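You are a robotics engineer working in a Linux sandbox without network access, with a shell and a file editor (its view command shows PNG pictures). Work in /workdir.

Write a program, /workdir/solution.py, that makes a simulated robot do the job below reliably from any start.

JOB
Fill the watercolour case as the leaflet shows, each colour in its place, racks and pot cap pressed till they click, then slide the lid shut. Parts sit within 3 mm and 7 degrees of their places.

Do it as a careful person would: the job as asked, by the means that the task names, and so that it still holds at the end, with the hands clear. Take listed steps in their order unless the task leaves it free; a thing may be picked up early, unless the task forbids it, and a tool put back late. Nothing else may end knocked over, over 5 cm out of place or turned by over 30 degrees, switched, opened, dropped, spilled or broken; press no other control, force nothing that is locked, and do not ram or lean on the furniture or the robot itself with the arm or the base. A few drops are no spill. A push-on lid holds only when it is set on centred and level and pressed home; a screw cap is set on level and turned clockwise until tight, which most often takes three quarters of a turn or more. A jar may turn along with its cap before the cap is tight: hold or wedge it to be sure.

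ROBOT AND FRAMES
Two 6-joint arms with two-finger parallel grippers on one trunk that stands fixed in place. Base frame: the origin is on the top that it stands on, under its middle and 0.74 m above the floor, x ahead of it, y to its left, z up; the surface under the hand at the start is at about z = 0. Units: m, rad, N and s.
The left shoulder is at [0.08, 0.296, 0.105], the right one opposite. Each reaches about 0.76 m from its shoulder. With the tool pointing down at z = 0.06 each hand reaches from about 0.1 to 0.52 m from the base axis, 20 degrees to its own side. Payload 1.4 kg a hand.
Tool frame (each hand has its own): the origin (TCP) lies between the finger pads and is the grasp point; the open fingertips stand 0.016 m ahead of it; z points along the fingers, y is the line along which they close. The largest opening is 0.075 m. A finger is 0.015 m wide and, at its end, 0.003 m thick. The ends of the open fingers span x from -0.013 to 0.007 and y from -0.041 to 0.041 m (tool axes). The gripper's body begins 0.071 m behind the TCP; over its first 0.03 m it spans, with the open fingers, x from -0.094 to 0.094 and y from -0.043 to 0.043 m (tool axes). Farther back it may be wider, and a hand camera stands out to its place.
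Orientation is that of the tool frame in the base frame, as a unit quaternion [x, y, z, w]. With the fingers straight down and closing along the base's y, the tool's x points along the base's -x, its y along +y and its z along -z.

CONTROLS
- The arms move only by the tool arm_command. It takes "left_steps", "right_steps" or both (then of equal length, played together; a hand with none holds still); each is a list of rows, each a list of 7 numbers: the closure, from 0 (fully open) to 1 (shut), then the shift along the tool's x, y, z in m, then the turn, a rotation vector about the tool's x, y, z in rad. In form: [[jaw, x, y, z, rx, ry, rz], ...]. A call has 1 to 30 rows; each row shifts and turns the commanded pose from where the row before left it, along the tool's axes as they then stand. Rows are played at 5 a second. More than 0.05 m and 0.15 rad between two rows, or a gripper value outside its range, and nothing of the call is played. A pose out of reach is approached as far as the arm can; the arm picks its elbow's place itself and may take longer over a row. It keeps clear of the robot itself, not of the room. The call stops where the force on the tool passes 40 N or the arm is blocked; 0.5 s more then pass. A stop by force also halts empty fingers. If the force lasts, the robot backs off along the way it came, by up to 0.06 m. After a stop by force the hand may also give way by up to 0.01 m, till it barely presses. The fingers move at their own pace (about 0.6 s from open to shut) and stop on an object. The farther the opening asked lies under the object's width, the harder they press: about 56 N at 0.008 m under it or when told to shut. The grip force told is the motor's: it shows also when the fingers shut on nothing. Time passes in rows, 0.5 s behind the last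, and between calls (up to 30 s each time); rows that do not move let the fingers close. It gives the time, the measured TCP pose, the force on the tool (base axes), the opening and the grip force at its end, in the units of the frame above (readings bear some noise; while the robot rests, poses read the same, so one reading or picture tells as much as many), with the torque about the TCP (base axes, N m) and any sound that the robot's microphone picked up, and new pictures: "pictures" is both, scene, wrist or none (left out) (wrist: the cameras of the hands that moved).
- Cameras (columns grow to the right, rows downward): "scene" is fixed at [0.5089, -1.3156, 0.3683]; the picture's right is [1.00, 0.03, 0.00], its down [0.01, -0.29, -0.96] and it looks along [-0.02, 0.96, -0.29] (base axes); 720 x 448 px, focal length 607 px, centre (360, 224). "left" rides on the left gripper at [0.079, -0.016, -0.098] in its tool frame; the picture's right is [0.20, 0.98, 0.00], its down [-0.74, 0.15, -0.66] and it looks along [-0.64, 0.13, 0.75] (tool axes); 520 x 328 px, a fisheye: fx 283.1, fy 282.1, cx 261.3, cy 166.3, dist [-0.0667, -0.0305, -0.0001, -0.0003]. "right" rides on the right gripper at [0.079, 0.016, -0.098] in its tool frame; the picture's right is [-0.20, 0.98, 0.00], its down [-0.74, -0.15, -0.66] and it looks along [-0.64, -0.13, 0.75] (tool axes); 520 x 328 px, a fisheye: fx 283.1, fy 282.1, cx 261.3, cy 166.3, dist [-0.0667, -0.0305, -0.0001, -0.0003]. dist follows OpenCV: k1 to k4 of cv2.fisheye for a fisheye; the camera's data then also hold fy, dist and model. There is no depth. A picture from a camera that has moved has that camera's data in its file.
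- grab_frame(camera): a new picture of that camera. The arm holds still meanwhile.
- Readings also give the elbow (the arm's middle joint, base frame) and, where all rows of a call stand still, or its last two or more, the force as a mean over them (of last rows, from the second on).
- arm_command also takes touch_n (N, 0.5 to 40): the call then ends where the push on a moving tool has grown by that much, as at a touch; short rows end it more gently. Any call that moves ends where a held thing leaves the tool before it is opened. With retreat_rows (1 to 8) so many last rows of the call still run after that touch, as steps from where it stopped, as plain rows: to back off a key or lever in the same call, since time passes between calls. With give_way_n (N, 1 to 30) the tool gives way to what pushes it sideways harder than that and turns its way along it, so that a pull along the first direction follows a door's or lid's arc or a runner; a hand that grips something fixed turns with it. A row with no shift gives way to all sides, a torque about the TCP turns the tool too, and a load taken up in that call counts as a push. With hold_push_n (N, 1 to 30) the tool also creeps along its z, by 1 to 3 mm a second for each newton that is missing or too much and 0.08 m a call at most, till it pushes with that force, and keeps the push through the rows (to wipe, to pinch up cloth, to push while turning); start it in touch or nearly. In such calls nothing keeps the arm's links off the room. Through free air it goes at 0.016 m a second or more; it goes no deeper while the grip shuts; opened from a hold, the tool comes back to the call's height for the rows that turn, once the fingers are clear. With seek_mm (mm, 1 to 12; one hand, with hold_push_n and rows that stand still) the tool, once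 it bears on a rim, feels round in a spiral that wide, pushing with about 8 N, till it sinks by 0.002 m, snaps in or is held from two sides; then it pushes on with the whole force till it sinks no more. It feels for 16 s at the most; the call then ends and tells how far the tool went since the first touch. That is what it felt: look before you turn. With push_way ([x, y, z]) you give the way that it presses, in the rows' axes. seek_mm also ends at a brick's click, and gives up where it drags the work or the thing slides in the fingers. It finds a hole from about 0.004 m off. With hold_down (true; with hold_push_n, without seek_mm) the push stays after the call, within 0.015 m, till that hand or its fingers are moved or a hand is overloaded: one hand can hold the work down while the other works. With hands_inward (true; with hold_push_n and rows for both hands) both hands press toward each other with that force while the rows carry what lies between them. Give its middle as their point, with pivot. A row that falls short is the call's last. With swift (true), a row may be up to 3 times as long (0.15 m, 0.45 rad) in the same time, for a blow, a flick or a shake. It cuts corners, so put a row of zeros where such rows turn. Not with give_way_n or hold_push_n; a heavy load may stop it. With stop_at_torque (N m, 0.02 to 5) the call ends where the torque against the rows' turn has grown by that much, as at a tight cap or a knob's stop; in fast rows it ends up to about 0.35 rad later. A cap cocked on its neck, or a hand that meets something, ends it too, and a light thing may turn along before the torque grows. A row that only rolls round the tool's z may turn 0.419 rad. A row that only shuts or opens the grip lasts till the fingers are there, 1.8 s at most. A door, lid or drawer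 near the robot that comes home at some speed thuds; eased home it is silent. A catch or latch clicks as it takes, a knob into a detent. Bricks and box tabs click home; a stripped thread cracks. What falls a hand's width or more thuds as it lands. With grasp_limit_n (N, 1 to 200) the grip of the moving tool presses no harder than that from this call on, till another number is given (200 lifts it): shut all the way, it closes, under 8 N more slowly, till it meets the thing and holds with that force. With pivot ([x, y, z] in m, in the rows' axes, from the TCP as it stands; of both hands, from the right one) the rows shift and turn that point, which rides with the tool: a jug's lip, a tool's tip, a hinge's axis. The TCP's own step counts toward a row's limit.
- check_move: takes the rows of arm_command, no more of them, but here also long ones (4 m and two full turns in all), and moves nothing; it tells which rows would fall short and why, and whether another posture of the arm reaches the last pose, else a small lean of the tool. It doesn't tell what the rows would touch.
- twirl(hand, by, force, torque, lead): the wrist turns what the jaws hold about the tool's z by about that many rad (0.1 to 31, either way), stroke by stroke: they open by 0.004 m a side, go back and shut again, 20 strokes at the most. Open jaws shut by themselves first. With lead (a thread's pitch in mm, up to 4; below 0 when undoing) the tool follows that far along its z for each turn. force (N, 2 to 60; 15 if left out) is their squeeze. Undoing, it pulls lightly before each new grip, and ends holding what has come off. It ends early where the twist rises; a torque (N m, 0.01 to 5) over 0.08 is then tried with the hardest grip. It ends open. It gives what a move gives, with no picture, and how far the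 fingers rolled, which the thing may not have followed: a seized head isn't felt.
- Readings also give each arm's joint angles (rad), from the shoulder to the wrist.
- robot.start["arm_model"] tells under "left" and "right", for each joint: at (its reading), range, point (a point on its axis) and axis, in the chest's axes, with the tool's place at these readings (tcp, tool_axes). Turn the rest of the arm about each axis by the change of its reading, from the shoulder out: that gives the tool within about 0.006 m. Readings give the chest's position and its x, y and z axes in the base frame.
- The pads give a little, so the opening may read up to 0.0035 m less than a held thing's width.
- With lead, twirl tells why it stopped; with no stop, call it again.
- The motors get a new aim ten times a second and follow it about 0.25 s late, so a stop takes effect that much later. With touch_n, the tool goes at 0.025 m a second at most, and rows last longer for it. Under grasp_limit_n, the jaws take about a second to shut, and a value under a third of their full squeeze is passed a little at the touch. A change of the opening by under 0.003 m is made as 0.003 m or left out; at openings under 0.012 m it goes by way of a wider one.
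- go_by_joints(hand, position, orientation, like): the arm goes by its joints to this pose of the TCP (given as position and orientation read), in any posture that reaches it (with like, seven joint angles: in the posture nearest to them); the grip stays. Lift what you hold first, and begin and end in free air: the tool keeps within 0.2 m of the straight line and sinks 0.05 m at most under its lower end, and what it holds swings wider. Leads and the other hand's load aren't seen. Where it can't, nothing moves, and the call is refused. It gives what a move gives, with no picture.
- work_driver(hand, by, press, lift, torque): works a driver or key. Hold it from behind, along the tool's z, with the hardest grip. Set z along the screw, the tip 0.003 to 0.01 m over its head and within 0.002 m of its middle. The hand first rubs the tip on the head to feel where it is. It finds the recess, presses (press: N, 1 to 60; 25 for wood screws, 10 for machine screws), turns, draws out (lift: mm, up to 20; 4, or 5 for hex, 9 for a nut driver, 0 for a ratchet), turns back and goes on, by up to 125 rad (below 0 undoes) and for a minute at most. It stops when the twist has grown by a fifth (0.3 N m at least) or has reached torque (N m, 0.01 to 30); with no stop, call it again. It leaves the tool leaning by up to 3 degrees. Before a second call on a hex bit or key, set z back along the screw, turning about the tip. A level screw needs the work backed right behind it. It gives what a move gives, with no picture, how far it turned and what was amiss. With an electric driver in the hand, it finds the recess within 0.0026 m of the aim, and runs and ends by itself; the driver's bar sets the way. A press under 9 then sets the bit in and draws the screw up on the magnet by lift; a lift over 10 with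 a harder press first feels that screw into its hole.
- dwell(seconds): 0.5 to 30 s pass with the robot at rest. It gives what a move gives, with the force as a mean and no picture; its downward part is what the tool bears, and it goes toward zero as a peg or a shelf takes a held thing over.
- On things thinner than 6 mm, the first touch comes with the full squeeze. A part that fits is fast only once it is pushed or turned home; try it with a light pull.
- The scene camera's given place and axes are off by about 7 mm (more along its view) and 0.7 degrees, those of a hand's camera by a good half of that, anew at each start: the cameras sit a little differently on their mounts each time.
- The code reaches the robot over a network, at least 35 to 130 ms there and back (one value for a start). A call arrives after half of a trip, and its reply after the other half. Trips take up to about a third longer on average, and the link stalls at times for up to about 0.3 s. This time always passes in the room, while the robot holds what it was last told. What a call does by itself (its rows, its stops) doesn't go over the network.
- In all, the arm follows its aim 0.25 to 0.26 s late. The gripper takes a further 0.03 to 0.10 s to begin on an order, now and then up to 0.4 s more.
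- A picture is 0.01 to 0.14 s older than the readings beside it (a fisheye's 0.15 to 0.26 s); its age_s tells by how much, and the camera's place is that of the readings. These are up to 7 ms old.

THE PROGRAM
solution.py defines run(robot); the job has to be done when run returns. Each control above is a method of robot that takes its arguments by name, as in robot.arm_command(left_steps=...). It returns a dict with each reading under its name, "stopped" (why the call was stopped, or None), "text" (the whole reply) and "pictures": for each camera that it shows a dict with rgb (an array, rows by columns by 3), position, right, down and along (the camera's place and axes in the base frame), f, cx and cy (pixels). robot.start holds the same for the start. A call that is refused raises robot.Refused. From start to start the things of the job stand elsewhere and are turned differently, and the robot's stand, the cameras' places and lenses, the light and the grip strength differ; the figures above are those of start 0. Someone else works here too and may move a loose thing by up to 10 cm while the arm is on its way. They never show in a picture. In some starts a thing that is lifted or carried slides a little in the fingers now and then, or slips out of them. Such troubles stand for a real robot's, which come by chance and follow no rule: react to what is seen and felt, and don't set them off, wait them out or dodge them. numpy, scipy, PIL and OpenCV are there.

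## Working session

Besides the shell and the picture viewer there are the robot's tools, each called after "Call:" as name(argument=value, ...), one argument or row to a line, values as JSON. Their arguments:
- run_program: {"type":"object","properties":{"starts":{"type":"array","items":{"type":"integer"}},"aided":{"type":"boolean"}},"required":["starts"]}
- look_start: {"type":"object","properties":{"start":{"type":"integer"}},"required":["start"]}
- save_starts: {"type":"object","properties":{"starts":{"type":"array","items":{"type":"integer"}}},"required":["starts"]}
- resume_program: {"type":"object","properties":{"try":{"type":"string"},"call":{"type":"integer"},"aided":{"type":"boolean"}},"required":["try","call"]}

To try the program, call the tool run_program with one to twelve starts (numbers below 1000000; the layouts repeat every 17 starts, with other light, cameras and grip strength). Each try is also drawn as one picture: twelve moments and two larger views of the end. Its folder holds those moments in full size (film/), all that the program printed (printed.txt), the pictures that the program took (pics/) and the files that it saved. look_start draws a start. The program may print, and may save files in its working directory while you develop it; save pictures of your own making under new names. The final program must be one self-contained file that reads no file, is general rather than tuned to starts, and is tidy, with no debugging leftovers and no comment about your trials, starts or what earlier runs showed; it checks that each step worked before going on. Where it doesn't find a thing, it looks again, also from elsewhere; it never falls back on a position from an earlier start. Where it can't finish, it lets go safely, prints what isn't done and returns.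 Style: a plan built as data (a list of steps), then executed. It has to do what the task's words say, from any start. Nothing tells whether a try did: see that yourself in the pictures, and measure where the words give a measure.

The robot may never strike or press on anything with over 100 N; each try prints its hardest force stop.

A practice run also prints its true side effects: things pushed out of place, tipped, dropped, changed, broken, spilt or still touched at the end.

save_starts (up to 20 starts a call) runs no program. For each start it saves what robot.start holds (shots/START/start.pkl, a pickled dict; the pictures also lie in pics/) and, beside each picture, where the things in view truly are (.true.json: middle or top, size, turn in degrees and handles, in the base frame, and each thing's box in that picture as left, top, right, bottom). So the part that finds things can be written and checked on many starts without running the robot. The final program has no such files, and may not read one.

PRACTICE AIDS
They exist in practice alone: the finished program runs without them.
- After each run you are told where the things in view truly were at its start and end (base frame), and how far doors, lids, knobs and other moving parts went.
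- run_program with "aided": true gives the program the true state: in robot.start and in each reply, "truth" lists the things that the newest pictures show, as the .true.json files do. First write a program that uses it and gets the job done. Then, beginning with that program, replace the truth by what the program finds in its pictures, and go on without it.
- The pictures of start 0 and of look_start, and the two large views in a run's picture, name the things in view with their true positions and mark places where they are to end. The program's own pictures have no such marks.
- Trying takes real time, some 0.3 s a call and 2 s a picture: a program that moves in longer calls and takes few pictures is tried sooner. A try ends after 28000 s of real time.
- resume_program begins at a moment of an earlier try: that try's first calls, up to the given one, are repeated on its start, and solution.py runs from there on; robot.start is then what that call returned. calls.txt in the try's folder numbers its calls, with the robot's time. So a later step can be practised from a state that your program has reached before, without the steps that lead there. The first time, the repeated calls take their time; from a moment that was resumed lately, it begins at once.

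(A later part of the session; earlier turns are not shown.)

```bash
cd /workdir && python3 t118.py 063_start73 40 72; echo; python3 t118.py 063_start73 505 515; grep -h "leant\|would meet\|would touch" runs/06[0-3]*/notes.txt | cut -c1-160 | head -30
```

```text
41 arm L [-0.02  0.37  0.43] [-2.43 -0.74  1.18  1.43  1.58 -0.02] R [ 0.45 -0.72  0.17] [-0.92  0.7   0.87  0.9   1.46  1.26]
43 arm L [-0.02  0.37  0.43] [-2.43 -0.74  1.18  1.43  1.58 -0.02] R [ 0.33 -0.64  0.18] [-1.    0.52  0.96  1.45  1.55  1.32]
45 arm L [-0.02  0.37  0.43] [-2.43 -0.74  1.18  1.43  1.58 -0.02] R [ 0.31 -0.5   0.18] [-0.84  0.08  1.55  1.37  1.52  1.44]
47 arm L [-0.02  0.37  0.43] [-2.43 -0.74  1.18  1.43  1.58 -0.02] R [ 0.47 -0.43  0.18] [-0.4   0.53  0.94  1.45  1.55  1.3 ]
49 go_ L [-0.03  0.37  0.43] [-2.43 -0.73  1.18  1.43  1.58 -0.02] R [ 0.48 -0.43  0.18] [-0.4   0.53  0.94  1.46  1.55  1.3 ]
50 arm L [-0.03  0.37  0.43] [-2.43 -0.73  1.18  1.43  1.58 -0.02] R [ 0.24 -0.01  0.09] [ 1.08  0.36  1.52  1.21  1.58 -0.6 ]
51 arm L [-0.03  0.37  0.43] [-2.43 -0.73  1.18  1.43  1.58 -0.02] R [0.2  0.01 0.08] [ 1.24  0.35  1.57  1.19  1.58 -0.81]
52 go_ L [-0.03  0.37  0.43] [-2.43 -0.73  1.18  1.43  1.58 -0.02] R [0.2  0.01 0.08] [ 1.23  0.35  1.57  1.19  1.58 -0.81]
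53 arm L [-0.03  0.37  0.43] [-2.43 -0.73  1.18  1.43  1.58 -0.02] R [0.21 0.   0.09] [ 1.21  0.34  1.57  1.21  1.58 -0.83]
54 arm L [-0.03  0.37  0.43] [-2.43 -0.73  1.18  1.43  1.58 -0.02] R [ 0.2  -0.06  0.17] [1.01 0.08 1.55 1.37 1.51 0.  ]
56 arm L [-0.03  0.37  0.43] [-2.43 -0.73  1.18  1.43  1.58 -0.02] R [ 0.13 -0.16  0.16] [ 1.19 -0.34  1.96  1.44  1.65  0.05]
58 arm L [-0.03  0.37  0.43] [-2.43 -0.73  1.18  1.43  1.58 -0.02] R [ 0.19 -0.02  0.17] [1.02 0.08 1.56 1.36 1.6  1.29]
60 arm L [-0.03  0.37  0.43] [-2.43 -0.73  1.18  1.43  1.58 -0.02] R [0.28 0.03 0.17] [ 0.99  0.53  0.96  1.44  1.57 -0.08]
62 arm L [-0.03  0.37  0.43] [-2.43 -0.73  1.18  1.43  1.58 -0.02] R [ 0.29 -0.07  0.17] [ 0.92  0.08  1.56  1.36  1.57 -1.49]
64 arm L [-0.03  0.37  0.43] [-2.43 -0.73  1.18  1.43  1.58 -0.02] R [ 0.1  -0.1   0.16] [ 1.51 -0.33  1.96  1.43  1.48 -1.54]
66 arm L [-0.03  0.37  0.43] [-2.43 -0.73  1.18  1.43  1.58 -0.02] R [0.05 0.1  0.17] [ 1.67  0.53  0.96  1.44  1.7  -0.09]
68 go_ L [-0.03  0.37  0.43] [-2.43 -0.73  1.18  1.43  1.58 -0.02] R [0.05 0.1  0.17] [ 1.67  0.53  0.96  1.44  1.7  -0.09]
69 arm L [-0.03  0.37  0.43] [-2.43 -0.73  1.18  1.42  1.58 -0.02] R [ 0.18 -0.08  0.11] [0.88 0.23 1.68 1.44 1.38 0.3 ]
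70 go_ L [-0.03  0.37  0.43] [-2.43 -0.73  1.18  1.42  1.58 -0.02] R [ 0.18 -0.08  0.12] [0.88 0.23 1.68 1.44 1.37 0.3 ]
71 arm L [-0.03  0.37  0.43] [-2.43 -0.73  1.18  1.42  1.58 -0.02] R [ 0.18 -0.08  0.12] [0.88 0.23 1.64 1.47 1.37 0.3 ]
72 arm L [-0.03  0.37  0.43] [-2.43 -0.73  1.18  1.42  1.58 -0.02] R [ 0.21 -0.06  0.17] [ 0.97  0.08  1.55  1.37  1.5  -0.  ]

505 arm L [-0.03  0.37  0.44] [-2.43 -0.73  1.18  1.41  1.57 -0.02] R [ 0.31 -0.12  0.17] [0.56 0.08 1.56 1.36 1.7  1.19]
507 arm L [-0.03  0.37  0.44] [-2.43 -0.73  1.18  1.41  1.57 -0.02] R [ 0.25 -0.05  0.17] [0.82 0.08 1.56 1.36 1.66 1.3 ]
509 arm L [-0.03  0.37  0.44] [-2.43 -0.73  1.18  1.41  1.57 -0.02] R [0.17 0.   0.18] [1.07 0.08 1.55 1.36 1.54 1.43]
511 arm L [-0.03  0.37  0.44] [-2.43 -0.73  1.18  1.41  1.57 -0.02] R [ 0.08 -0.02  0.17] [ 1.55  0.08  1.56  1.36  1.63 -0.05]
513 arm L [-0.03  0.37  0.44] [-2.43 -0.73  1.18  1.41  1.57 -0.02] R [ 0.27 -0.3   0.17] [ 0.3  -0.33  1.96  1.43  1.65 -1.56]
514 go_ L [-0.03  0.37  0.44] [-2.43 -0.73  1.18  1.41  1.57 -0.02] R [ 0.27 -0.3   0.16] [ 0.3  -0.33  1.96  1.43  1.65 -1.56]
515 arm L [-0.03  0.37  0.44] [-2.43 -0.73  1.18  1.41  1.57 -0.02] R [ 0.27 -0.3   0.17] [ 0.3  -0.33  1.92  1.46  1.65 -1.56]
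820   >> right hand out of reach, approached as far as the arm can: row 3 (row 3: the arm would meet the robot's body; short by 0.009 m and 0.017 rad)
824   >> right hand out of reach, approached as far as the arm can: row 2 (row 2: the arm would meet the robot's body; short by 0.011 m and 0.017 rad)
317   >> right hand out of reach, approached as far as the arm can: row 3 (row 3: the arm would meet the robot's body; short by 0.003 m and 0.0 rad)
198   >> right hand out of reach, approached as far as the arm can: row 2 (row 2: the arm would meet the robot's body; short by 0.007 m and 0.017 rad)
51   >> right hand out of reach, approached as far as the arm can: row 12 (row 12: the arm would meet the other arm; short by 0.004 m and 0.035 rad)
69   >> the left forearm leant on something, up to 4 N
513   >> the right forearm leant on something, up to 5 N
```

```bash
cd /workdir && cat dl.py; cat > t119.py <<'E'
from dl import *
import glob
seen=set()
for f in sorted(glob.glob('runs/06[0-3]_start*/ck_s1.pkl'))[::-1]:
    r=f.split('/')[1]; lay=int(r.split('start')[1])%17
    if lay in seen: continue
    seen.add(lay)
    try: w=loadck(r,'s1')
    except Exception as e: print(r,e); continue
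    if isinstance(w,tuple): w=w[-1]
    room=w.room
    out=[]
    for arm in w.arms:
        q=room.parked(arm); b=arm.outline(q)
        out.append('%s yaw %.1f sh %.2f high %.3f other %.3f'%(arm.name,q[0],q[1],room.high_gap(b),(norm(b[:,:2]-room.other(arm).root[:2])-b[:,3]).min()))
    print(lay,r,'yaw %.0f'%(yaw_of(room.bench)/DEG),np.round(room.bench[:2,3],2),' | '.join(out))
E
./build.sh dev.py x20.py >/dev/null; python3 t119.py
```

```text
# load a checkpoint offline
from vw import *
import lib,types
def loadck(run,name):
    class U(pickle.Unpickler):
        def persistent_load(s,n): return None if n=='SPY' else getattr(lib,n)
    return U(open(rundir(run)+'/ck_%s.pkl'%name,'rb')).load()[1]
def mm(x): return '[%.1f %.1f %.1f | %.1f %.1f %.1f]'%(*(x[:3]/MM),*(x[3:]/DEG))
lib.note=lambda *a:print(*[mm(x) if isinstance(x,np.ndarray) and x.shape==(6,) else x for x in a])
16 063_start84 yaw 45 [ 0.54 -0.13] left yaw 2.4 sh -0.15 high 0.134 other 0.525 | right yaw -1.5 sh -0.15 high 0.211 other 0.539
12 063_start80 yaw 45 [ 0.58 -0.17] left yaw 2.4 sh -0.15 high 0.133 other 0.525 | right yaw -1.5 sh -0.15 high 0.211 other 0.539
10 063_start78 yaw 44 [ 0.58 -0.17] left yaw 2.1 sh -0.15 high 0.080 other 0.528 | right yaw -1.5 sh -0.15 high 0.211 other 0.539
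5 063_start73 yaw 46 [ 0.59 -0.16] left yaw 2.4 sh -0.15 high 0.128 other 0.525 | right yaw -1.5 sh -0.15 high 0.211 other 0.539
3 063_start71 yaw 46 [ 0.55 -0.14] left yaw 2.4 sh -0.15 high 0.120 other 0.525 | right yaw -1.5 sh -0.15 high 0.211 other 0.539
2 063_start70 yaw 1 [ 0.53 -0.06] left yaw 1.5 sh -0.15 high 0.211 other 0.539 | right yaw -1.5 sh -0.15 high 0.211 other 0.539
1 063_start69 yaw 44 [ 0.57 -0.17] left yaw 2.1 sh -0.15 high 0.085 other 0.528 | right yaw -1.5 sh -0.15 high 0.211 other 0.539
0 063_start68 yaw 43 [ 0.56 -0.16] left yaw 2.1 sh -0.15 high 0.101 other 0.528 | right yaw -1.5 sh -0.15 high 0.211 other 0.539
13 062_start64 yaw -0 [0.54 0.14] left yaw 1.5 sh -0.15 high 0.211 other 0.539 | right yaw -1.5 sh -0.15 high 0.211 other 0.539
```

```bash
cd /workdir && cat > t120.py <<'E'
from dl import *
r='063_start73'
w=loadck(r,'t0'); room=w.room; L,R=w.arms
log=pickle.load(open(rundir(r)+'/log.pkl','rb'))
print([ (l['call'],l['arm'],len(l['path'])) for l in log['lags'] if l['call'] in range(48,72) or l['call'] in range(509,516)])
def rep(q):
    u,f,t=lib.arm_balls(R.root,q); mine=np.vstack([u,f,lib.placed(t,lib.hand_balls(R.side,0.05))])
    o=L.balls()
    d=norm(mine[:,None,:3]-o[None,:,:3])-mine[:,None,3]-o[None,:,3]
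    i,j=np.unravel_index(d.argmin(),d.shape)
    print(np.round(q,2),'gap %.3f'%d.min(),i,np.round(mine[i,:3],2),j,np.round(o[j,:3],2),'high %.3f'%room.high_gap(mine))
np.set_printoptions(precision=2)
rep(R.q)
print(np.round(L.balls()[:22],3)[:, :3].tolist())
print(L.reply['left_elbow'],R.reply['right_elbow'])
for e in log['log']:
    if e[0] in (66,69,511,513): print(e[0],e[3]['text'][:60].replace('\n',' '),[l for l in e[3]['text'].split('\n') if 'leant' in l])
E
python3 t120.py; grep -n "^69 \|^513 \|^51 " runs/063_start73/calls.txt | cut -c1-200; ls runs/063_start73 | head -30
```

```text
[(53, 'right', 5), (54, 'right', 24), (56, 'right', 4), (58, 'right', 12), (60, 'right', 19), (62, 'right', 15), (64, 'right', 6), (66, 'right', 20), (71, 'right', 5), (509, 'right', 3), (511, 'right', 20), (515, 'right', 5)]
[1.25 0.35 1.56 1.2  0.01 0.73] gap 0.005 20 [0.2  0.11 0.26] 10 [0.16 0.17 0.3 ] high 0.104
[[0.06, 0.3, 0.015], [0.06, 0.3, 0.045], [0.045, 0.313, 0.105], [0.067, 0.294, 0.138], [0.089, 0.274, 0.17], [0.112, 0.254, 0.203], [0.134, 0.235, 0.235], [0.156, 0.215, 0.268], [0.178, 0.195, 0.3], [0.198, 0.218, 0.3], [0.158, 0.173, 0.3], [0.209, 0.168, 0.353], [0.196, 0.18, 0.392], [0.182, 0.192, 0.431], [0.168, 0.204, 0.47], [0.155, 0.216, 0.509], [0.141, 0.228, 0.548], [0.161, 0.251, 0.548], [0.121, 0.206, 0.548], [0.08, 0.282, 0.559], [0.072, 0.289, 0.595], [-0.058, 0.346, 0.427]]
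[0.179, 0.1951, 0.2999] [0.0959, -0.1962, 0.353]
66 clock: 144.1 left_position: [-0.0263, 0.3721, 0.4335] left_o []
69 clock: 154.3 left_position: [-0.0265, 0.3723, 0.4335] left_o ['the left forearm leant on something, up to 4 N']
511 clock: 955.7 left_position: [-0.028, 0.3746, 0.4355] left_or []
513 clock: 959.7 left_position: [-0.0281, 0.3745, 0.4355] left_o ['the right forearm leant on something, up to 5 N']
51:51 112.0 s arm_command
69:69 154.3 s arm_command
513:513 959.7 s arm_command
calls.txt
ck_s0.pkl
ck_s1.pkl
ck_s10.pkl
ck_s11.pkl
ck_s12.pkl
ck_s13.pkl
ck_s14.pkl
ck_s15.pkl
ck_s16.pkl
ck_s17.pkl
ck_s18.pkl
ck_s19.pkl
ck_s2.pkl
ck_s20.pkl
ck_s21.pkl
ck_s22.pkl
ck_s23.pkl
ck_s24.pkl
ck_s3.pkl
ck_s4.pkl
ck_s5.pkl
ck_s6.pkl
ck_s7.pkl
ck_s8.pkl
ck_s9.pkl
ck_t0.pkl
ck_t1.pkl
ck_t2.pkl
ck_t3.pkl
```

```bash
cd /workdir && W=200 ./tr.sh 063_start71 14 "held up\|force" | head -50
```

```text
(no output)
```

```bash
cd /workdir && cat tr.sh; grep -n "TROUBLE" runs/063_start71/notes.txt | cut -c1-150; n=$(grep -n "TROUBLE" runs/063_start71/notes.txt | grep -i "force\|held" | head -1 | cut -d: -f1); sed -n "$((n-14)),$((n+1))p" runs/063_start71/notes.txt | cut -c1-220
```

```text
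#!/bin/bash
# tr.sh RUN [lines]: the notes before each trouble
grep -v "relocate\|find_box\|EXC\|stops so far: [0-9]*\(, the hardest at 4[0-9] N\)\?$\|^[0-9]* case 0\|settle\|  colour" runs/$1/notes.txt | sed 's/np.float64//g; s/stops so far: [0-9]*\(, the hardest at 4[0-9] N\)\? | //; s/; the commanded pose is now the measured one//; s/approached as far as the arm can: //; s/ (the readings are from after the stop)//; s/the force on the tool passed its limit/FORCE/; s/the right arm was held up: //' | grep -B${2:-4} "TROUBLE.*$3" | grep -v "STEP" | cut -c1-${W:-140}
289:459 TROUBLE black pan the black pan would not go in t0 583s
461:732 TROUBLE lid the right arm was held up: stopped in row 3 (right hand): the force on the tool passed its limit at 47 N (the readings are from af
713 case 0.75 n 293 [2.0 -0.8 -1.4 | 0.1 0.6 0.1]
715 case 0.78 n 176 [1.6 -0.1 -1.7 | -0.1 -0.1 -0.2]
716 lay [993.5 1296.2 2791.9 | 56.9 77.4 137.2] T(5.8 -0.2 1.0 y0 t41) [-0.7  1.8  3.2]
724 case 0.81 n 338 [-1.1 -0.1 -0.9 | 0.0 0.5 0.2]
724 case 0.78 n 397 [-3.9 -0.0 0.0 | 0.0 0.7 -0.2]
724 SITS brush [0.78, 0.61] [ 0.8 -1.6 -0.2] T(-0.1 -1.2 0.0 y0 t41)
724 STEP lid s21 949s
724 case goal 2.0 [-114.2 -530.8 0.0 | 0.0 0.0 86.3]
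724 == slide case right 43
728 case 0.67 n 385 [0.9 0.1 -1.9 | -0.4 1.0 -0.1]
729 miss [ -6.5  -5.3 -18.9]
731 settle [ -5.1  -7.2 -15. ] [-16000.0 43000.0 39000.0 | -4583.7 -57.3 -859.4] [-7400.0 7900.0 4900.0 | -653.2 -57.3 -171.9]
732   >> stops so far: 1, the hardest at 47 N | stopped in row 3 (right hand): the force on the tool passed its limit at 47 N (the readings are from after the stop); the commanded pose is now the measured one
732 EXC 
732 TROUBLE lid the right arm was held up: stopped in row 3 (right hand): the force on the tool passed its limit at 47 N (the readings are from after the stop); the commanded pose is now the measured one t1 965s
733   >> stops so far: 1, the hardest at 47 N
```

```bash
cd /workdir && sed -n '462,490p' runs/063_start71/notes.txt | cut -c1-200; python3 t114.py 063_start71 724 733; python3 vw.py 063_start71 728
```

```text
733   >> stops so far: 1, the hardest at 47 N
734   >> stops so far: 1, the hardest at 47 N
735   >> stops so far: 1, the hardest at 47 N
737   >> stops so far: 1, the hardest at 47 N
739   >> stops so far: 1, the hardest at 47 N
741   >> stops so far: 1, the hardest at 47 N
743   >> stops so far: 1, the hardest at 47 N
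745   >> stops so far: 1, the hardest at 47 N
747   >> stops so far: 1, the hardest at 47 N
749   >> stops so far: 1, the hardest at 47 N
750   >> stops so far: 1, the hardest at 47 N
752   >> stops so far: 1, the hardest at 47 N
753 find_box case 0.71
753 relocate 0.86 n 97 [-14.5 -6.7 -8.0 | 0.5 -1.5 -1.2]
753 relocate 0.93 n 104 [13.0 4.5 -2.8 | -0.4 0.3 -1.7]
753 relocate 0.95 n 149 [1.6 0.2 -2.6 | -0.2 0.9 0.3]
753 relocate 0.96 n 89 [-1.4 -0.6 -2.6 | -0.1 0.2 -0.2]
753 relocate 0.73 n 441 [-0.3 1.0 -1.9 | -0.4 0.6 -0.2]
753 relocate 0.80 n 462 [-0.4 0.5 -1.2 | -0.1 0.5 0.4]
753 relocate 0.79 n 606 [1.2 -0.5 -1.9 | -0.3 0.4 -0.2]
753 relocate 0.80 n 321 [-0.7 -0.4 -1.9 | -0.2 0.7 -0.1]
754   >> stops so far: 1, the hardest at 47 N
755   >> stops so far: 1, the hardest at 47 N
757   >> stops so far: 1, the hardest at 47 N
758   >> stops so far: 1, the hardest at 47 N
760   >> stops so far: 1, the hardest at 47 N
761   >> stops so far: 1, the hardest at 47 N
763   >> stops so far: 1, the hardest at 47 N
764   >> stops so far: 1, the hardest at 47 N
725 [ 0.385 -0.403  0.11 ] [-0.02  0.33  0.    1.6   1.34  1.89 -1.56] [-2.3, -0.7, -0.5] [0.02, -0.02, 0.03] []
726 [ 0.306 -0.354  0.099] [-0.05 -0.02  0.    1.95  1.28  2.08  1.59] [2.5, 0.2, 1.5] [0.08, 0.06, 0.01] []
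727 [ 0.307 -0.356  0.098] [-0.05 -0.03  0.    1.97  1.28  2.09  1.7 ] [2.3, 0.6, 1.2] [0.0, 0.06, 0.04] []
729 [ 0.301 -0.365  0.066] [-0.08 -0.04  0.    2.1   1.12  2.09  1.62] [-1.6, 7.2, 19.7] [0.02, -0.17, 0.08] []
730 [ 0.301 -0.365  0.066] [-0.08 -0.04  0.    2.1   1.12  2.09  1.62] [-4.0, 7.0, 20.4] [0.0, -0.18, 0.13] []
731 [ 0.3   -0.365  0.062] [-0.09 -0.03  0.    2.11  1.11  2.09  1.63] [-5.6, 10.5, 33.3] [0.06, -0.32, 0.12] []
732 [ 0.301 -0.365  0.067] [-0.08 -0.05  0.    2.11  1.12  2.09  1.63] [-0.4, 2.0, 6.4] [0.0, -0.12, 0.02] ['stops so far: 1, the hardest at 47 N', 'stopped in row 3 (right hand): the force on the tool passed its limit at 47 N (the readings are from after the']
733 [ 0.301 -0.364  0.067] [-0.08 -0.05  0.    2.11  1.12  2.09  1.63] [-0.2, 0.6, 3.1] [0.02, -0.1, 0.0] ['stops so far: 1, the hardest at 47 N']
[52, 55, 62, 69, 73, 76, 79, 89, 92, 101, 108, 110, 117, 121, 124, 127, 138, 146, 149, 156, 161, 165, 168, 171, 174, 182, 187, 191, 194, 197, 200, 206, 211, 213, 218, 220, 225, 229, 232, 235, 238, 248, 254, 257, 260, 270, 275, 279, 282, 286, 289, 296, 301, 305, 308, 312, 315, 321, 326, 330, 333, 336, 342, 345, 348, 354, 359, 363, 366, 369, 372, 380, 385, 389, 392, 395, 398, 406, 411, 415, 418, 421, 424, 431, 436, 438, 443, 445, 450, 452, 457, 459, 462, 464, 466, 468, 470, 472, 474, 476, 478, 481, 484, 487, 490, 494, 500, 503, 506, 512, 517, 521, 524, 527, 530, 538, 544, 547, 550, 556, 562, 565, 568, 571, 579, 585, 588, 591, 598, 604, 607, 610, 613, 620, 626, 629, 632, 638, 644, 647, 651, 655, 658, 665, 671, 674, 677, 685, 688, 696, 702, 705, 713, 715, 721, 724, 728, 736, 738, 740, 742, 744, 746, 748, 751, 753, 756, 759, 762, 765, 769, 777, 780, 788, 790, 792, 794, 796, 798, 800, 802, 804, 807, 809, 815, 821, 824, 826, 831, 833, 851, 854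, 857, 859, 867, 870, 878, 880, 882, 884, 886, 888, 890, 892, 894]
```

View /workdir/pics/a.png

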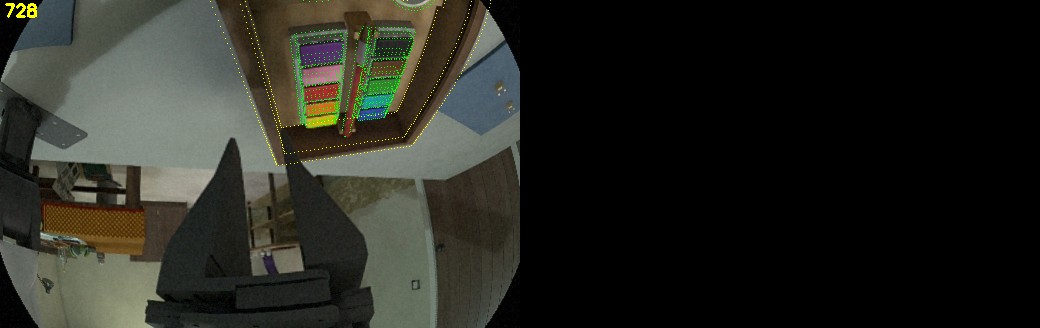

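```bash
cd /workdir && python3 - <<'E'
import re,glob,numpy as np
L=[]
for f in glob.glob('runs/06[0-3]*/notes.txt'):
    for l in open(f):
        if ' settle ' in l:
            m=re.findall(r'\[([^\]]*)\]',l)
            miss=np.array(m[0].split(),float); v=np.array(m[2].replace('|','').split(),float); v[:3]/=1000; v[3:]*=np.pi/180
            L.append((np.abs(v).max(),np.abs(miss).max(),f[5:16],l.split()[0]))
L.sort()
a=np.array([x[0] for x in L]); print(len(a),np.percentile(a,[50,75,90,95,99]))
for x in L[-22:]: print(x)
E
```

```text
303 [ 1.60046692  2.25043009  8.20060402 10.4900417  12.69873638]
(np.float64(9.700539982584482), np.float64(13.5), '062_start67', '499')
(np.float64(10.000736613927508), np.float64(3.7), '062_start52', '500')
(np.float64(10.199704148654861), np.float64(10.5), '062_start67', '866')
(np.float64(10.199704148654861), np.float64(11.2), '062_start67', '870')
(np.float64(10.199704148654861), np.float64(13.6), '062_start67', '503')
(np.float64(10.40041701263421), np.float64(13.6), '062_start67', '491')
(np.float64(10.5), np.float64(4.1), '062_start61', '403')
(np.float64(10.599384547361563), np.float64(13.9), '062_start67', '487')
(np.float64(10.700613643977235), np.float64(11.4), '062_start67', '858')
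(np.float64(11.400490674026962), np.float64(15.0), '063_start71', '731')
(np.float64(11.499974441390638), np.float64(13.0), '062_start67', '496')
(np.float64(11.599458208754315), np.float64(10.1), '062_start52', '400')
(np.float64(11.899654840097337), np.float64(11.4), '062_start63', '278')
(np.float64(11.999138607461015), np.float64(10.7), '062_start67', '863')
(np.float64(11.999138607461015), np.float64(13.0), '062_start67', '500')
(np.float64(12.40056433541971), np.float64(11.0), '062_start67', '871')
(np.float64(12.599531870147064), np.float64(10.6), '062_start67', '867')
(np.float64(12.599531870147064), np.float64(11.6), '062_start63', '345')
(np.float64(12.700760966762736), np.float64(13.1), '062_start67', '504')
(np.float64(12.800244734126412), np.float64(10.0), '062_start67', '859')
(np.float64(12.89972850149009), np.float64(13.3), '062_start67', '492')
(np.float64(13.400637996812462), np.float64(13.2), '062_start67', '488')
```

```bash
cd /workdir && cat t80.py | head -40; cat t52.py | head -50; ls runs | tail -40 | tr '\n' ' '
```

```text
from t15 import *
import lib
out=[]
for s in map(int,sys.argv[1:]):
    room,views,truth,C=get(s);t=time.time()
    find_parts(room,views,bench_points(room));txt=''
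    for p in room.parts:
        near=min(truth,key=lambda t:norm(t[1]-p.middle)+.03*(t[0]!=p.kind.name));d=norm(near[1]-p.middle)
        if d>.015 and p.kind.name not in('rack','cap','lid') or d<.012 and abs(near[2]-tilt_of(p.T)/DEG)>6 and p.kind is not BRUSH_KIND or merit(p)<.58: txt+=' [%s %s m%.2f d%d t%d/%d]'%(p.kind.name,p.colour,merit(p),d*1000,tilt_of(p.T)/DEG,near[2])
    print(s,len(room.parts),'%.0fs'%(time.time()-t),txt,flush=True)
from t19 import *
import lib
class Sim(Worker):
    def __init__(s,room,arms): s.room,s.hands,s.arms,s.done,s.busy,s.txt=room,arms,room.arms,{},arms[0],''; s.home=room.boards[1].T; s.due=-99; s.misfits=[]
    def take(s,part,m):
        s.txt+=" %s%s%d>%d(%.1f)"%("PINCH "*m.grasp.by_rim,m.arm.name[0],tilt_of(m.start@m.grasp.T@DOWN)/DEG,tilt_of(m.end@m.grasp.shut@DOWN)/DEG,m.cost)
        m.arm.held,m.arm.hold,m.arm.grasp=part,inv(m.grasp.shut),m.grasp
    def put(s,part,m): part.T=s.room.settled(part.kind,levelled(m.end)); m.arm.held=None; s.txt+='/l%d'%(norm(between(m.end,levelled(m.end))[3:])/DEG)
    def insert(s,arm,step,equal): part=arm.held; part.seat=step.T@equal; part.T=s.room.case.T@part.seat; arm.held=None; return part
    def search(s,*a): pass
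    def approach(s,*a): return True
    def drag(s,d):
        p=d.part;p.drags+=1;T=dragged(p,apply(d.tool,fingertip(d.tool)),d.way)
        s.txt+=' D%s(%d,t%d,g%.1f)'%(p.kind.name[0],norm(d.way)/MM,tilt_of(d.tool@DOWN)/DEG,d.gain)
        p.T=s.room.settled(p.kind,levelled(T))
    def slide(s,part,path,force=0):
        m,done=farthest_move(s.room,s.hands,part,path);s.txt+=' S%s(%d/%d t%d r%.2f)'%(part.kind.name[0],len(done),len(path),tilt_of(m.start@m.grasp.T@DOWN)/DEG,norm(((m.start@m.grasp.T)[:3,3]-m.arm.root)[:2]));return done[-1]
    def spot_case(s,v): pass
    def press_home(s): return True
    def put_away(s,arm): s.put(arm.held,first_move(s.room,[arm],arm.held,None))
    def draw_back(s,a): pass
for s in map(int,sys.argv[1:]):
    room,arms=getroom(s);w=Sim(room,arms);out='';t0=time.time();room.wall=WALL
    un=[c for c in ROW if not any(p.colour==c for p in room.parts)]
    for p in room.parts:
        if p.kind is PAN_KIND: p.colour=p.colour or un.pop()
    for step in PLAN[1:-1]:
        if step.action in (Worker.click,Worker.shut): continue
        if os.environ.get('LID') and step.kind not in (None,LID_KIND): p=w.part_for(step);p.seat=step.T;p.T=room.case.T@p.seat;continue
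        w.txt='';t=time.time()
        if step.kind is LID_KIND:
            l=w.part_for(step);w.txt+=' r%.2f rem%.1f'%(min(norm((l.middle-a.root)[:2]) for a in arms),remoteness(room,arms,LID_KIND,l.T))
        try: step.action(w,step)
        except Trouble as e:
            w.txt+=' X '+str(e)
            for a in arms: a.held=None
            if step.kind is not None and step.kind is not LID_KIND: p=w.part_for(step);p.seat=step.T;p.T=room.case.T@p.seat
        if len(w.txt)>34 or 'S' in w.txt or 'D' in w.txt or 'X' in w.txt or 'P' in w.txt: out+='\n   %s %.0fs:%s'%(step.name,time.time()-t,w.txt)
        if step.name=='lid': out+=' e%.1f'%min(entry_costs(a,room.case.T) for a in arms)
    print(s,'%.0fs'%(time.time()-t0),out,flush=True)
054_start22 054_start23 054_start25 054_start27 054_start28 054_start29 054_start30 054_start31 054_start32 054_start33 055_start17 055_start18 055_start20 055_start22 055_start27 055_start29 055_start31 055_start33 056_start17 057_start17 058_start17 059_start17 060_start17 061_start17 062_start51 062_start52 062_start53 062_start56 062_start61 062_start63 062_start64 062_start67 063_start68 063_start69 063_start70 063_start71 063_start73 063_start78 063_start80 063_start84 
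```

```bash
cd /workdir && cat > t121.py <<'E'
# top view of layouts as found (offline)
from t19 import *
import lib
tiles=[]
for s in map(int,sys.argv[1:]):
    room,arms=getroom(s)
    im=np.full((520,520,3),255,np.uint8)
    def px(p): return np.int32(np.c_[260-(p[...,1]+0.25)*520,470-(p[...,0]+0.05)*520])
    for a in arms:
        for r in (0.05,0.5,0.68,0.76): cv2.circle(im,tuple(px(a.root[None])[0].tolist()),int(r*520),(200,200,200),1)
    for p in room.boards+[room.case]+room.parts:
        P=apply(p.T,p.kind.rim); col={'cap':(255,0,0),'well':(0,160,0),'pot':(0,160,160),'pan':(0,0,255)}.get(p.kind.name,(0,0,0))
        cv2.polylines(im,[cv2.convexHull(px(P))],True,col,1)
    cv2.putText(im,str(s),(5,20),0,0.7,(0,0,0),2); tiles.append(im)
    print(s,[(p.kind.name,round(norm((p.middle-arms[-1].root)[:2]),2),int(tilt_of(p.T)/DEG)) for p in room.parts if p.kind.round and norm((p.middle-arms[-1].root)[:2])>0.6])
while len(tiles)%4: tiles.append(tiles[0]*0+255)
cv2.imwrite('pics/a.png',np.vstack([np.hstack(tiles[i:i+4]) for i in range(0,len(tiles),4)]))
E
python3 t121.py 0 1 5 6 10 12 16 | sed 's/np.float64//g'
```

```text
0 [('well', (0.72), 0), ('pot', (0.64), 2)]
1 [('well', (0.73), 3)]
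5 [('well', (0.69), 0)]
6 [('cap', (0.72), 0), ('well', (0.62), 0)]
10 [('cap', (0.7), 3), ('pot', (0.71), 0)]
12 [('pot', (0.7), 17)]
16 [('cap', (0.66), 11), ('well', (0.75), 14)]
```

View /workdir/pics/a.png

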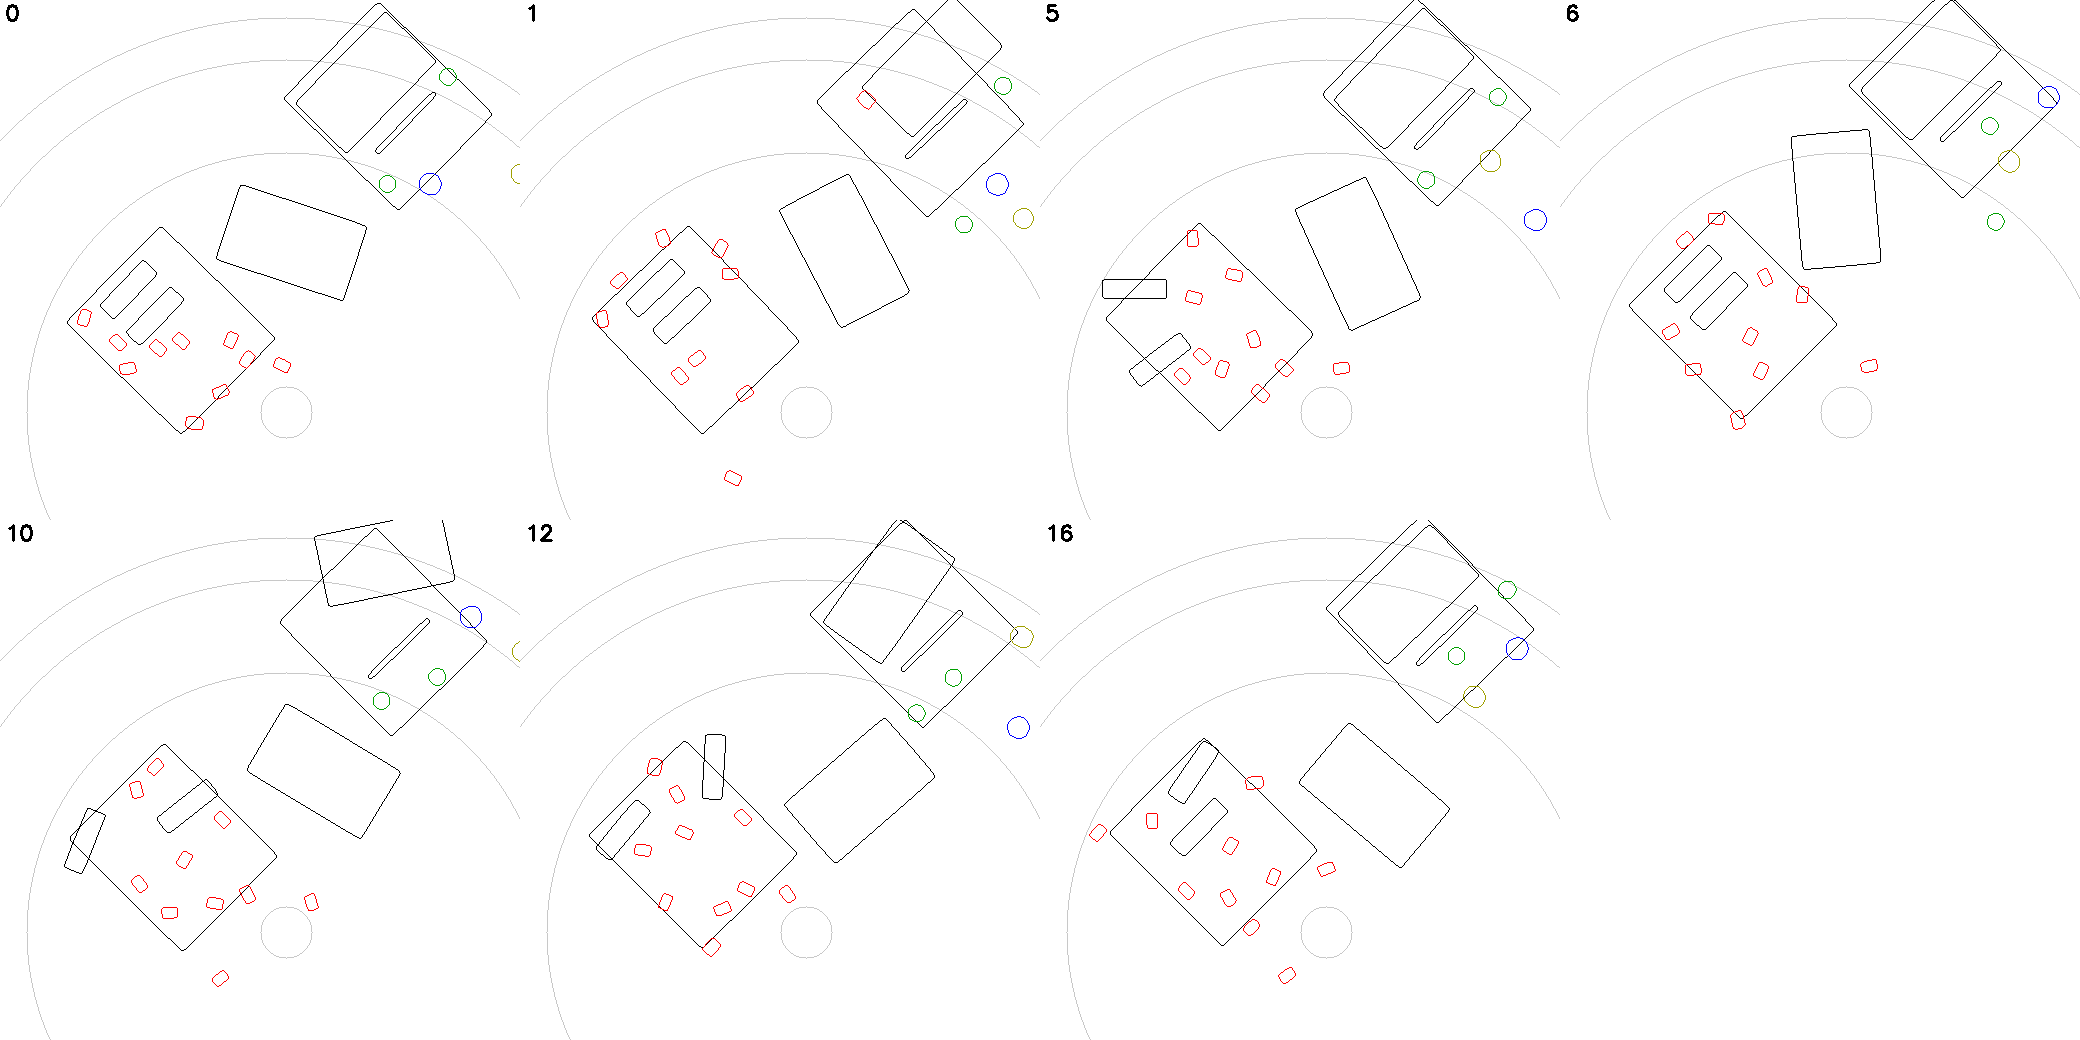

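```bash
cd /workdir && grep -h "== brush" runs/06[0-3]*/notes.txt | awk '{print $7}' | sort -n | tr '\n' ' '; sed -n 20,34p src/a_geometry.py; grep -n "def around" -A4 src/a_geometry.py; cat > e1.py <<'E'
from ed import *
sub('a_geometry','[-2.58, -1.53, 0.25,','[-2.58, -1.53, 0.33,')
sub('d_arm','JOINT_LOW[2] + 0.06)','JOINT_LOW[2] + 0.13)')
sub('j_grasps','[0, :, 2], 0.65, 0.35)','[0, :, 2], 0.7, 0.42)')
cut('d_arm','        for aim in np.clip([self.aim] * self.synced','                self.aim, self.synced = aim, True','''        stand, s = self.motor, self.side
        if stand[2] < JOINT_LOW[2]:
            stand = self.reach(self.tool[None])[0] - self.bend(stand)
        for aim in np.clip([self.aim] * self.synced + [stand], JOINT_LOW + 0.01, JOINT_HIGH - 0.01):
            T = forward(self.root, aim)
            with suppress(self.robot.Refused):
                self.read(self.robot.go_by_joints(
                    hand=self.name, position=T[:3, 3].tolist(), orientation=Rotation.from_matrix(T[:3, :3]).as_quat().tolist(),
                    like=np.r_[-s * aim[0], aim[1], 0, aim[2], aim[3], s * aim[4] + np.pi / 2, s * aim[5]].tolist()))
''')
cut('d_arm','''            self.aim, short = aims[-1]''','''            if short:
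''','''            self.aim, short = aims[-1], "out of reach" in reply["text"]
            touched = reply["stopped"] or "leant on" in reply["text"] and "it leant on something"
            if (touched or np.abs(self.aim - self.motor).max() > 0.35
                    or short and norm(between(poses[-1], forward(self.root, self.motor))[:3]) > 0.03):
                self.aim, self.synced = self.motor.copy(), False
                raise Trouble(f"the {self.name} arm was held up: {touched}") if touched else Shortfall(f"the {self.name} arm fell short")
''')
sub('d_arm','''            if np.all(np.abs(self.miss(T)) < allowed):
                return True
''','''            if np.all(np.abs(self.miss(T)) < allowed) or np.abs(self.lag()).max() > 3.5:
                break
''')
sub('g_room','''        raise Trouble(f"the {arm.name} arm has no free way")

    def travel(self, arm, goal, **options):
        arm.sync()
        arm.follow(self.route(arm, goal), **options)
''','''        raise Shortfall(f"the {arm.name} arm has no free way")

    def travel(self, arm, goal, **options):
        for last_try in (False, False, True):
            with suppress(() if last_try else Shortfall):
                arm.sync()
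                return arm.follow(self.route(arm, goal), **options)
''')
sub('g_room','''        return goals[np.argmax([min(self.high_gap(arm.outline(q)), 4 * HEADROOM) for q in goals])]''',
'''        return goals[np.argmax([min(self.high_gap(arm.outline(q)), 4 * HEADROOM) + 0.05 * q[1] for q in goals])]''')
sub('g_room','ball_gap(whole, other) - 0.025','ball_gap(whole, other) - 0.035')
cut('h_survey','''        try:
            way = room.route''','''    return views


def bench_points''','''        with suppress(Shortfall):
            room.travel(arm, choices[chosen.pop(0)], still=2)
            views.append(room.look(arm))
''')
sub('k_handler','''        find_parts(room, views, points)
        self.hands''','''        find_parts(room, views, points)
        idle = room.other(self.busy)
        room.travel(idle, room.parked(idle))
        self.hands''')
E
python3 e1.py; cat ed.py
```

```text
0.0 0.1 0.1 0.1 0.1 0.1 0.3 0.3 0.5 0.5 0.6 0.7 0.7 0.8 0.9 0.9 1.5 1.7 
MM = 0.001
DEG = np.pi / 180
UP = np.array([0.0, 0.0, 1.0])


class Trouble(Exception):
    """A step did not work out."""


# ---------------------------------------------------------------- poses (most take stacks of them)

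def pose(at=(0, 0, 0), turn=None):
    at = np.asarray(at, float)
    T = np.tile(np.eye(4), at.shape[:-1] + (1, 1))
def sub(path, old, new, count=1):
    path='src/'+path+'.py' if '.' not in path else path
    s=open(path).read(); assert old in s, (path, old); open(path,'w').write(s.replace(old,new,count))
def cut(path, a, b, new):
    path='src/'+path+'.py' if '.' not in path else path
    s=open(path).read(); i=s.index(a); j=s.index(b,i) if b else len(s); open(path,'w').write(s[:i]+new+s[j:])
```

```bash
cd /workdir && grep -n "def around" -A4 src/*.py; cat > e2.py <<'E'
from ed import *
sub('a_geometry','''    """A step did not work out."""
''','''    """A step did not work out."""


class Shortfall(Trouble):
    """An arm did not get where it should, though it touched nothing."""
''')
# grasping
sub('k_handler','''        wanted, rest = part.T @ grasp.T, room.settled(part.kind, levelled(part.T))''',
'''        wanted, rest = part.T @ shift(y=-0.01 * grasp.by_rim) @ grasp.T, room.settled(part.kind, levelled(part.T))''')
sub('k_handler','''self.room.look(arm), 0.004, 0.0004 if felt else 0.0015)''','''self.room.look(arm), 0.01 if grasp.by_rim else 0.004, 0.0004 if felt else 0.0015)''')
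sub('k_handler','''            note("miss", arm.miss(wanted) / MM)
            if np.any(np.abs(arm.miss(wanted)) > allowed):
                arm.glide(*[hover(wanted, 0.01)] * (attempt > 0), wanted, pace=0.008, still=2)
''','''            miss = np.abs(arm.miss(wanted))
            note("miss", arm.miss(wanted) / MM)
            if np.any(miss > allowed):
                arm.glide(*[hover(wanted, 0.01 + miss[2])] * int(attempt > 0 or miss[2] > 0.008), wanted, pace=0.008, still=2)
''')
sub('j_grasps','''    grasps = GRASPS[kind.name] + ([replace(holder.grasp, shut=inv(holder.hold), cost=np.inf, fitting=np.inf)] if holder else [])
''','''    grasps = [grasp for grasp in GRASPS[kind.name] if part.T[2, 2] > 0.9 or not grasp.by_rim]
    grasps += [replace(holder.grasp, shut=inv(holder.hold), cost=np.inf, fitting=np.inf)] if holder else []
''')
sub('l_worker','''move.cost - 2.5 * part.kind.round > AWKWARD)''','''move.cost > AWKWARD + 2.5 * (part.kind.round + move.grasp.by_rim))''')
# drags
sub('j_slides','''MM * np.array(high[:2])).min() > 0]
    spots = np.c_[(*combinations(*(around(max(half - 0.015, 0), 0.04) for half in kind.half[:2]), kind.middle[2] + kind.half[2]),)]
''','''MM * np.array(high[:2])).min() > -0.004]
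    ups = np.sign(part.T[2, :3]) * (np.abs(part.T[2, :3]) == np.abs(part.T[2, :3]).max())
    spots = np.c_[(*combinations(*(up * half if up else around(max(half - 0.015, 0), 0.04) for up, half in zip(ups, kind.half))),)]
''')
sub('j_slides','''    points, ways = apply(part.T, spots), fan(8)
    gains = gains_at(room, part, dragged(part, points[:, None, None], ways), cost_of, in_the_way)
    gains -= 2 * norm(ways) + 3 * norm(spots[:, None, None, :2])
''','''    points, ways = apply(part.T, kind.middle + spots), fan(8)
    gains = gains_at(room, part, dragged(part, points[:, None, None], ways), cost_of, in_the_way)
    gains -= 2 * norm(ways) + 3 * norm(spots * (ups == 0))[:, None, None]
''')
cut('j_slides','def gains_at','    free = np.cumprod','''def gains_at(room, part, poses, cost_of, boxes, riders=()):
    """What is gained by drawing a thing, with others on it, to each of some poses, which lie in rows along the ways that lead there."""
    outline = np.vstack([apply(inv(part.T) @ thing.T, thing.kind.rim[::2]) for thing in (part, *riders)])
    gaps = room.plan_gap(np.concatenate([[part.T], poses.reshape(-1, 4, 4)]), outline, boxes)
''')
sub('j_slides','''    gains = gains_at(room, board, pose(ways) @ board.T, cost_of, boxes) - 12 * norm(ways)
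''','''    riders = [part for part in room.parts if part.seat is None and board.covers(part, 0.02)]
    gains = gains_at(room, board, pose(ways) @ board.T, cost_of, boxes, riders) - 12 * norm(ways)
''')
cut('k_handler','    def bring_nearer',None,'''    def bring_nearer(self, part):
        """Drag a part, or the board under or in front of it, to where it is easier to take; False if that can't be done."""
        room, board, kind = self.room, self.room.boards[1], part.kind

        def cost_of(poses):
            return remoteness(room, self.hands, kind, poses)

        def by_board():
            if board.drags > 2 or not board.covers(part, 0.04) or cost_of(part.T) < 2:
                return False
            if kind is not LID_KIND:
                self.make_room(True)
            path = board_path(room, board, lambda poses: cost_of(poses @ inv(board.T) @ part.T))
            if path is not None:
                self.move_board(board, path)
            return path is not None

        def by_fingertip():
            if part.drags > 4 or kind in (WELL_KIND, POT_KIND) and part.T[2, 2] > 0.7 or kind is BRUSH_KIND or room.case.covers(part):
                return False
            drag = best_drag(room, self.hands, part, lambda poses: cost_of(poses) + 0.8 * uneven(room, kind, poses) * (kind is not LID_KIND))
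            if drag is not None:
                self.drag(drag)
            return drag is not None

        return by_board() or by_fingertip() if kind is LID_KIND else by_fingertip() or by_board()
''')
# search
sub('k_handler','''        worths = apart + 0.8 * rays[:, 2] - 0.06 * np.abs(q - arm.q).max(1)
''','''        worths = apart + 0.8 * rays[:, 2] - 0.06 * np.abs(q - arm.q).max(1) - 0.4 * room.behind_walls(point + 0.15 * rays, point + 0.003 * UP)
''')
cut('k_handler','''        room.parts = list(known)
''','''            note("  again"''','''        room.lost += [part for part in room.parts if part not in known]
        room.parts = list(known)
        find_parts(room, views, points, case_views, 0.35)
        note("search", len(views), "views; found", [(p.colour or p.kind.name, round(p.score, 2)) for p in room.parts[len(known):]], len(room.parts))
        room.lost = [part for part in room.lost if not any(
            other.score > 0.55 and (other.kind, other.colour) == (part.kind, part.colour) and norm(other.middle - part.middle) < 0.12
            for other in room.parts[len(known):])]
        unclear = [part for part in room.parts[len(known):] if part.score < 0.65]
        unclear += [part for part in room.lost if room.missing(part.kind) and within(part.middle, 0.17)][-3:]
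        if unclear:
            views += self.look_closely([part.middle for part in unclear if not room.case.covers(part)])
            room.parts = known
            find_parts(room, views, points, case_views)
''')
sub('g_room','''        self.random = ''','''        self.lost = []          # parts as they were last seen, that haven't turned up since
        self.random = ''')
# pans
sub('k_handler','''        if found.score < 0.45:
            raise Trouble("the case is not where it was")''','''        if found.score < 0.45 or norm((found.T - room.case.T)[:2, 3]) > reach + 0.005:
            raise Trouble("the case is not where it was")''')
sub('l_worker','''            if norm(off[:2]) < 0.002 and off[2] < 0.004 + 0.001 * attempt:''','''            if norm(off[:2]) < (0.0035 if off[2] < 0.0025 else 0.002) and off[2] < 0.004 + 0.001 * attempt:''')
E
python3 e2.py; grep -n "def behind" -A14 src/*.py; grep -h " case 0" runs/06[23]*/notes.txt | sed 's/.*\[//; s/|.*//' | python3 -c "
import sys,numpy as np
a=np.array([l.split() for l in sys.stdin],float);d=np.hypot(a[:,0],a[:,1]);print(len(d),np.percentile(d,[50,90,99]),np.sort(d)[-25:].round(1))"
```

```text
src/c_scene.py:33:def around(reach, step):
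src/c_scene.py-34-    return np.linspace(-reach, reach, 2 * int(np.ceil(reach / step - 1e-6)) + 1)
src/c_scene.py-35-
src/c_scene.py-36-
src/c_scene.py-37-def sweep(view, wire_of, T, reach, turn, size):
src/b_vision.py:138:def behind(points, eye, boxes):
src/b_vision.py-139-    """Which points are hidden from the eye by any of the boxes (low, high; mm)."""
src/b_vision.py-140-    way = eye - points
src/b_vision.py-141-    way[np.abs(way) < 1e-9] = 1e-9
src/b_vision.py-142-    hidden = np.zeros(len(points), bool)
src/b_vision.py-143-    for low, high in boxes:
src/b_vision.py-144-        a, b = (MM * (np.array(low) + 0.2) - points) / way, (MM * (np.array(high) - 0.2) - points) / way
src/b_vision.py-145-        hidden |= np.minimum(np.maximum(a, b).min(1), 1) > np.maximum(np.minimum(a, b).max(1), 0)
src/b_vision.py-146-    return hidden
src/b_vision.py-147-
src/b_vision.py-148-
src/b_vision.py-149-def box_corners(low, high):
src/b_vision.py-150-    return np.array([[x, y, z] for x in (low[0], high[0]) for y in (low[1], high[1]) for z in (low[2], high[2])])
src/b_vision.py-151-
src/b_vision.py-152-
--
src/g_room.py:70:    def behind_walls(self, points, eye):
src/g_room.py-71-        return behind(apply(inv(self.case.T), points), apply(inv(self.case.T), eye), CASE_WALLS[:4])
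src/g_room.py-72-
src/g_room.py-73-    def ground(self, points, soft=0.001, grow=0.0):
src/g_room.py-74-        """The height of the table or board under points."""
src/g_room.py-75-        half = MM * np.array(BOARD_SIZE) + grow
src/g_room.py-76-        beside = [box_distance(apply(inv(board.T), points)[..., :2], -half, half) for board in self.boards]
src/g_room.py-77-        return MM * BOARD_HEIGHT * ramp(np.min(beside, 0), soft, -soft)
src/g_room.py-78-
src/g_room.py-79-    def furniture(self):
src/g_room.py-80-        """The boards and the case as boxes: a pose, and a low and a high corner in mm."""
src/g_room.py-81-        if self.case is None:
src/g_room.py-82-            return [(self.bench, (-600, -750, 0), (0, 750, CASE_HEIGHT))]
src/g_room.py-83-        return ([(board.T, *board.kind.boxes[0]) for board in self.boards]
src/g_room.py-84-                + [(self.boards[1].T, *box) for box in SLATS + BRUSH_RESTS]Traceback (most recent call last):
  File "<string>", line 3, in <module>
    a=np.array([l.split() for l in sys.stdin],float);d=np.hypot(a[:,0],a[:,1]);print(len(d),np.percentile(d,[50,90,99]),np.sort(d)[-25:].round(1))
ValueError: setting an array element with a sequence. The requested array has an inhomogeneous shape after 1 dimensions. The detected shape was (1722,) + inhomogeneous part.
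```

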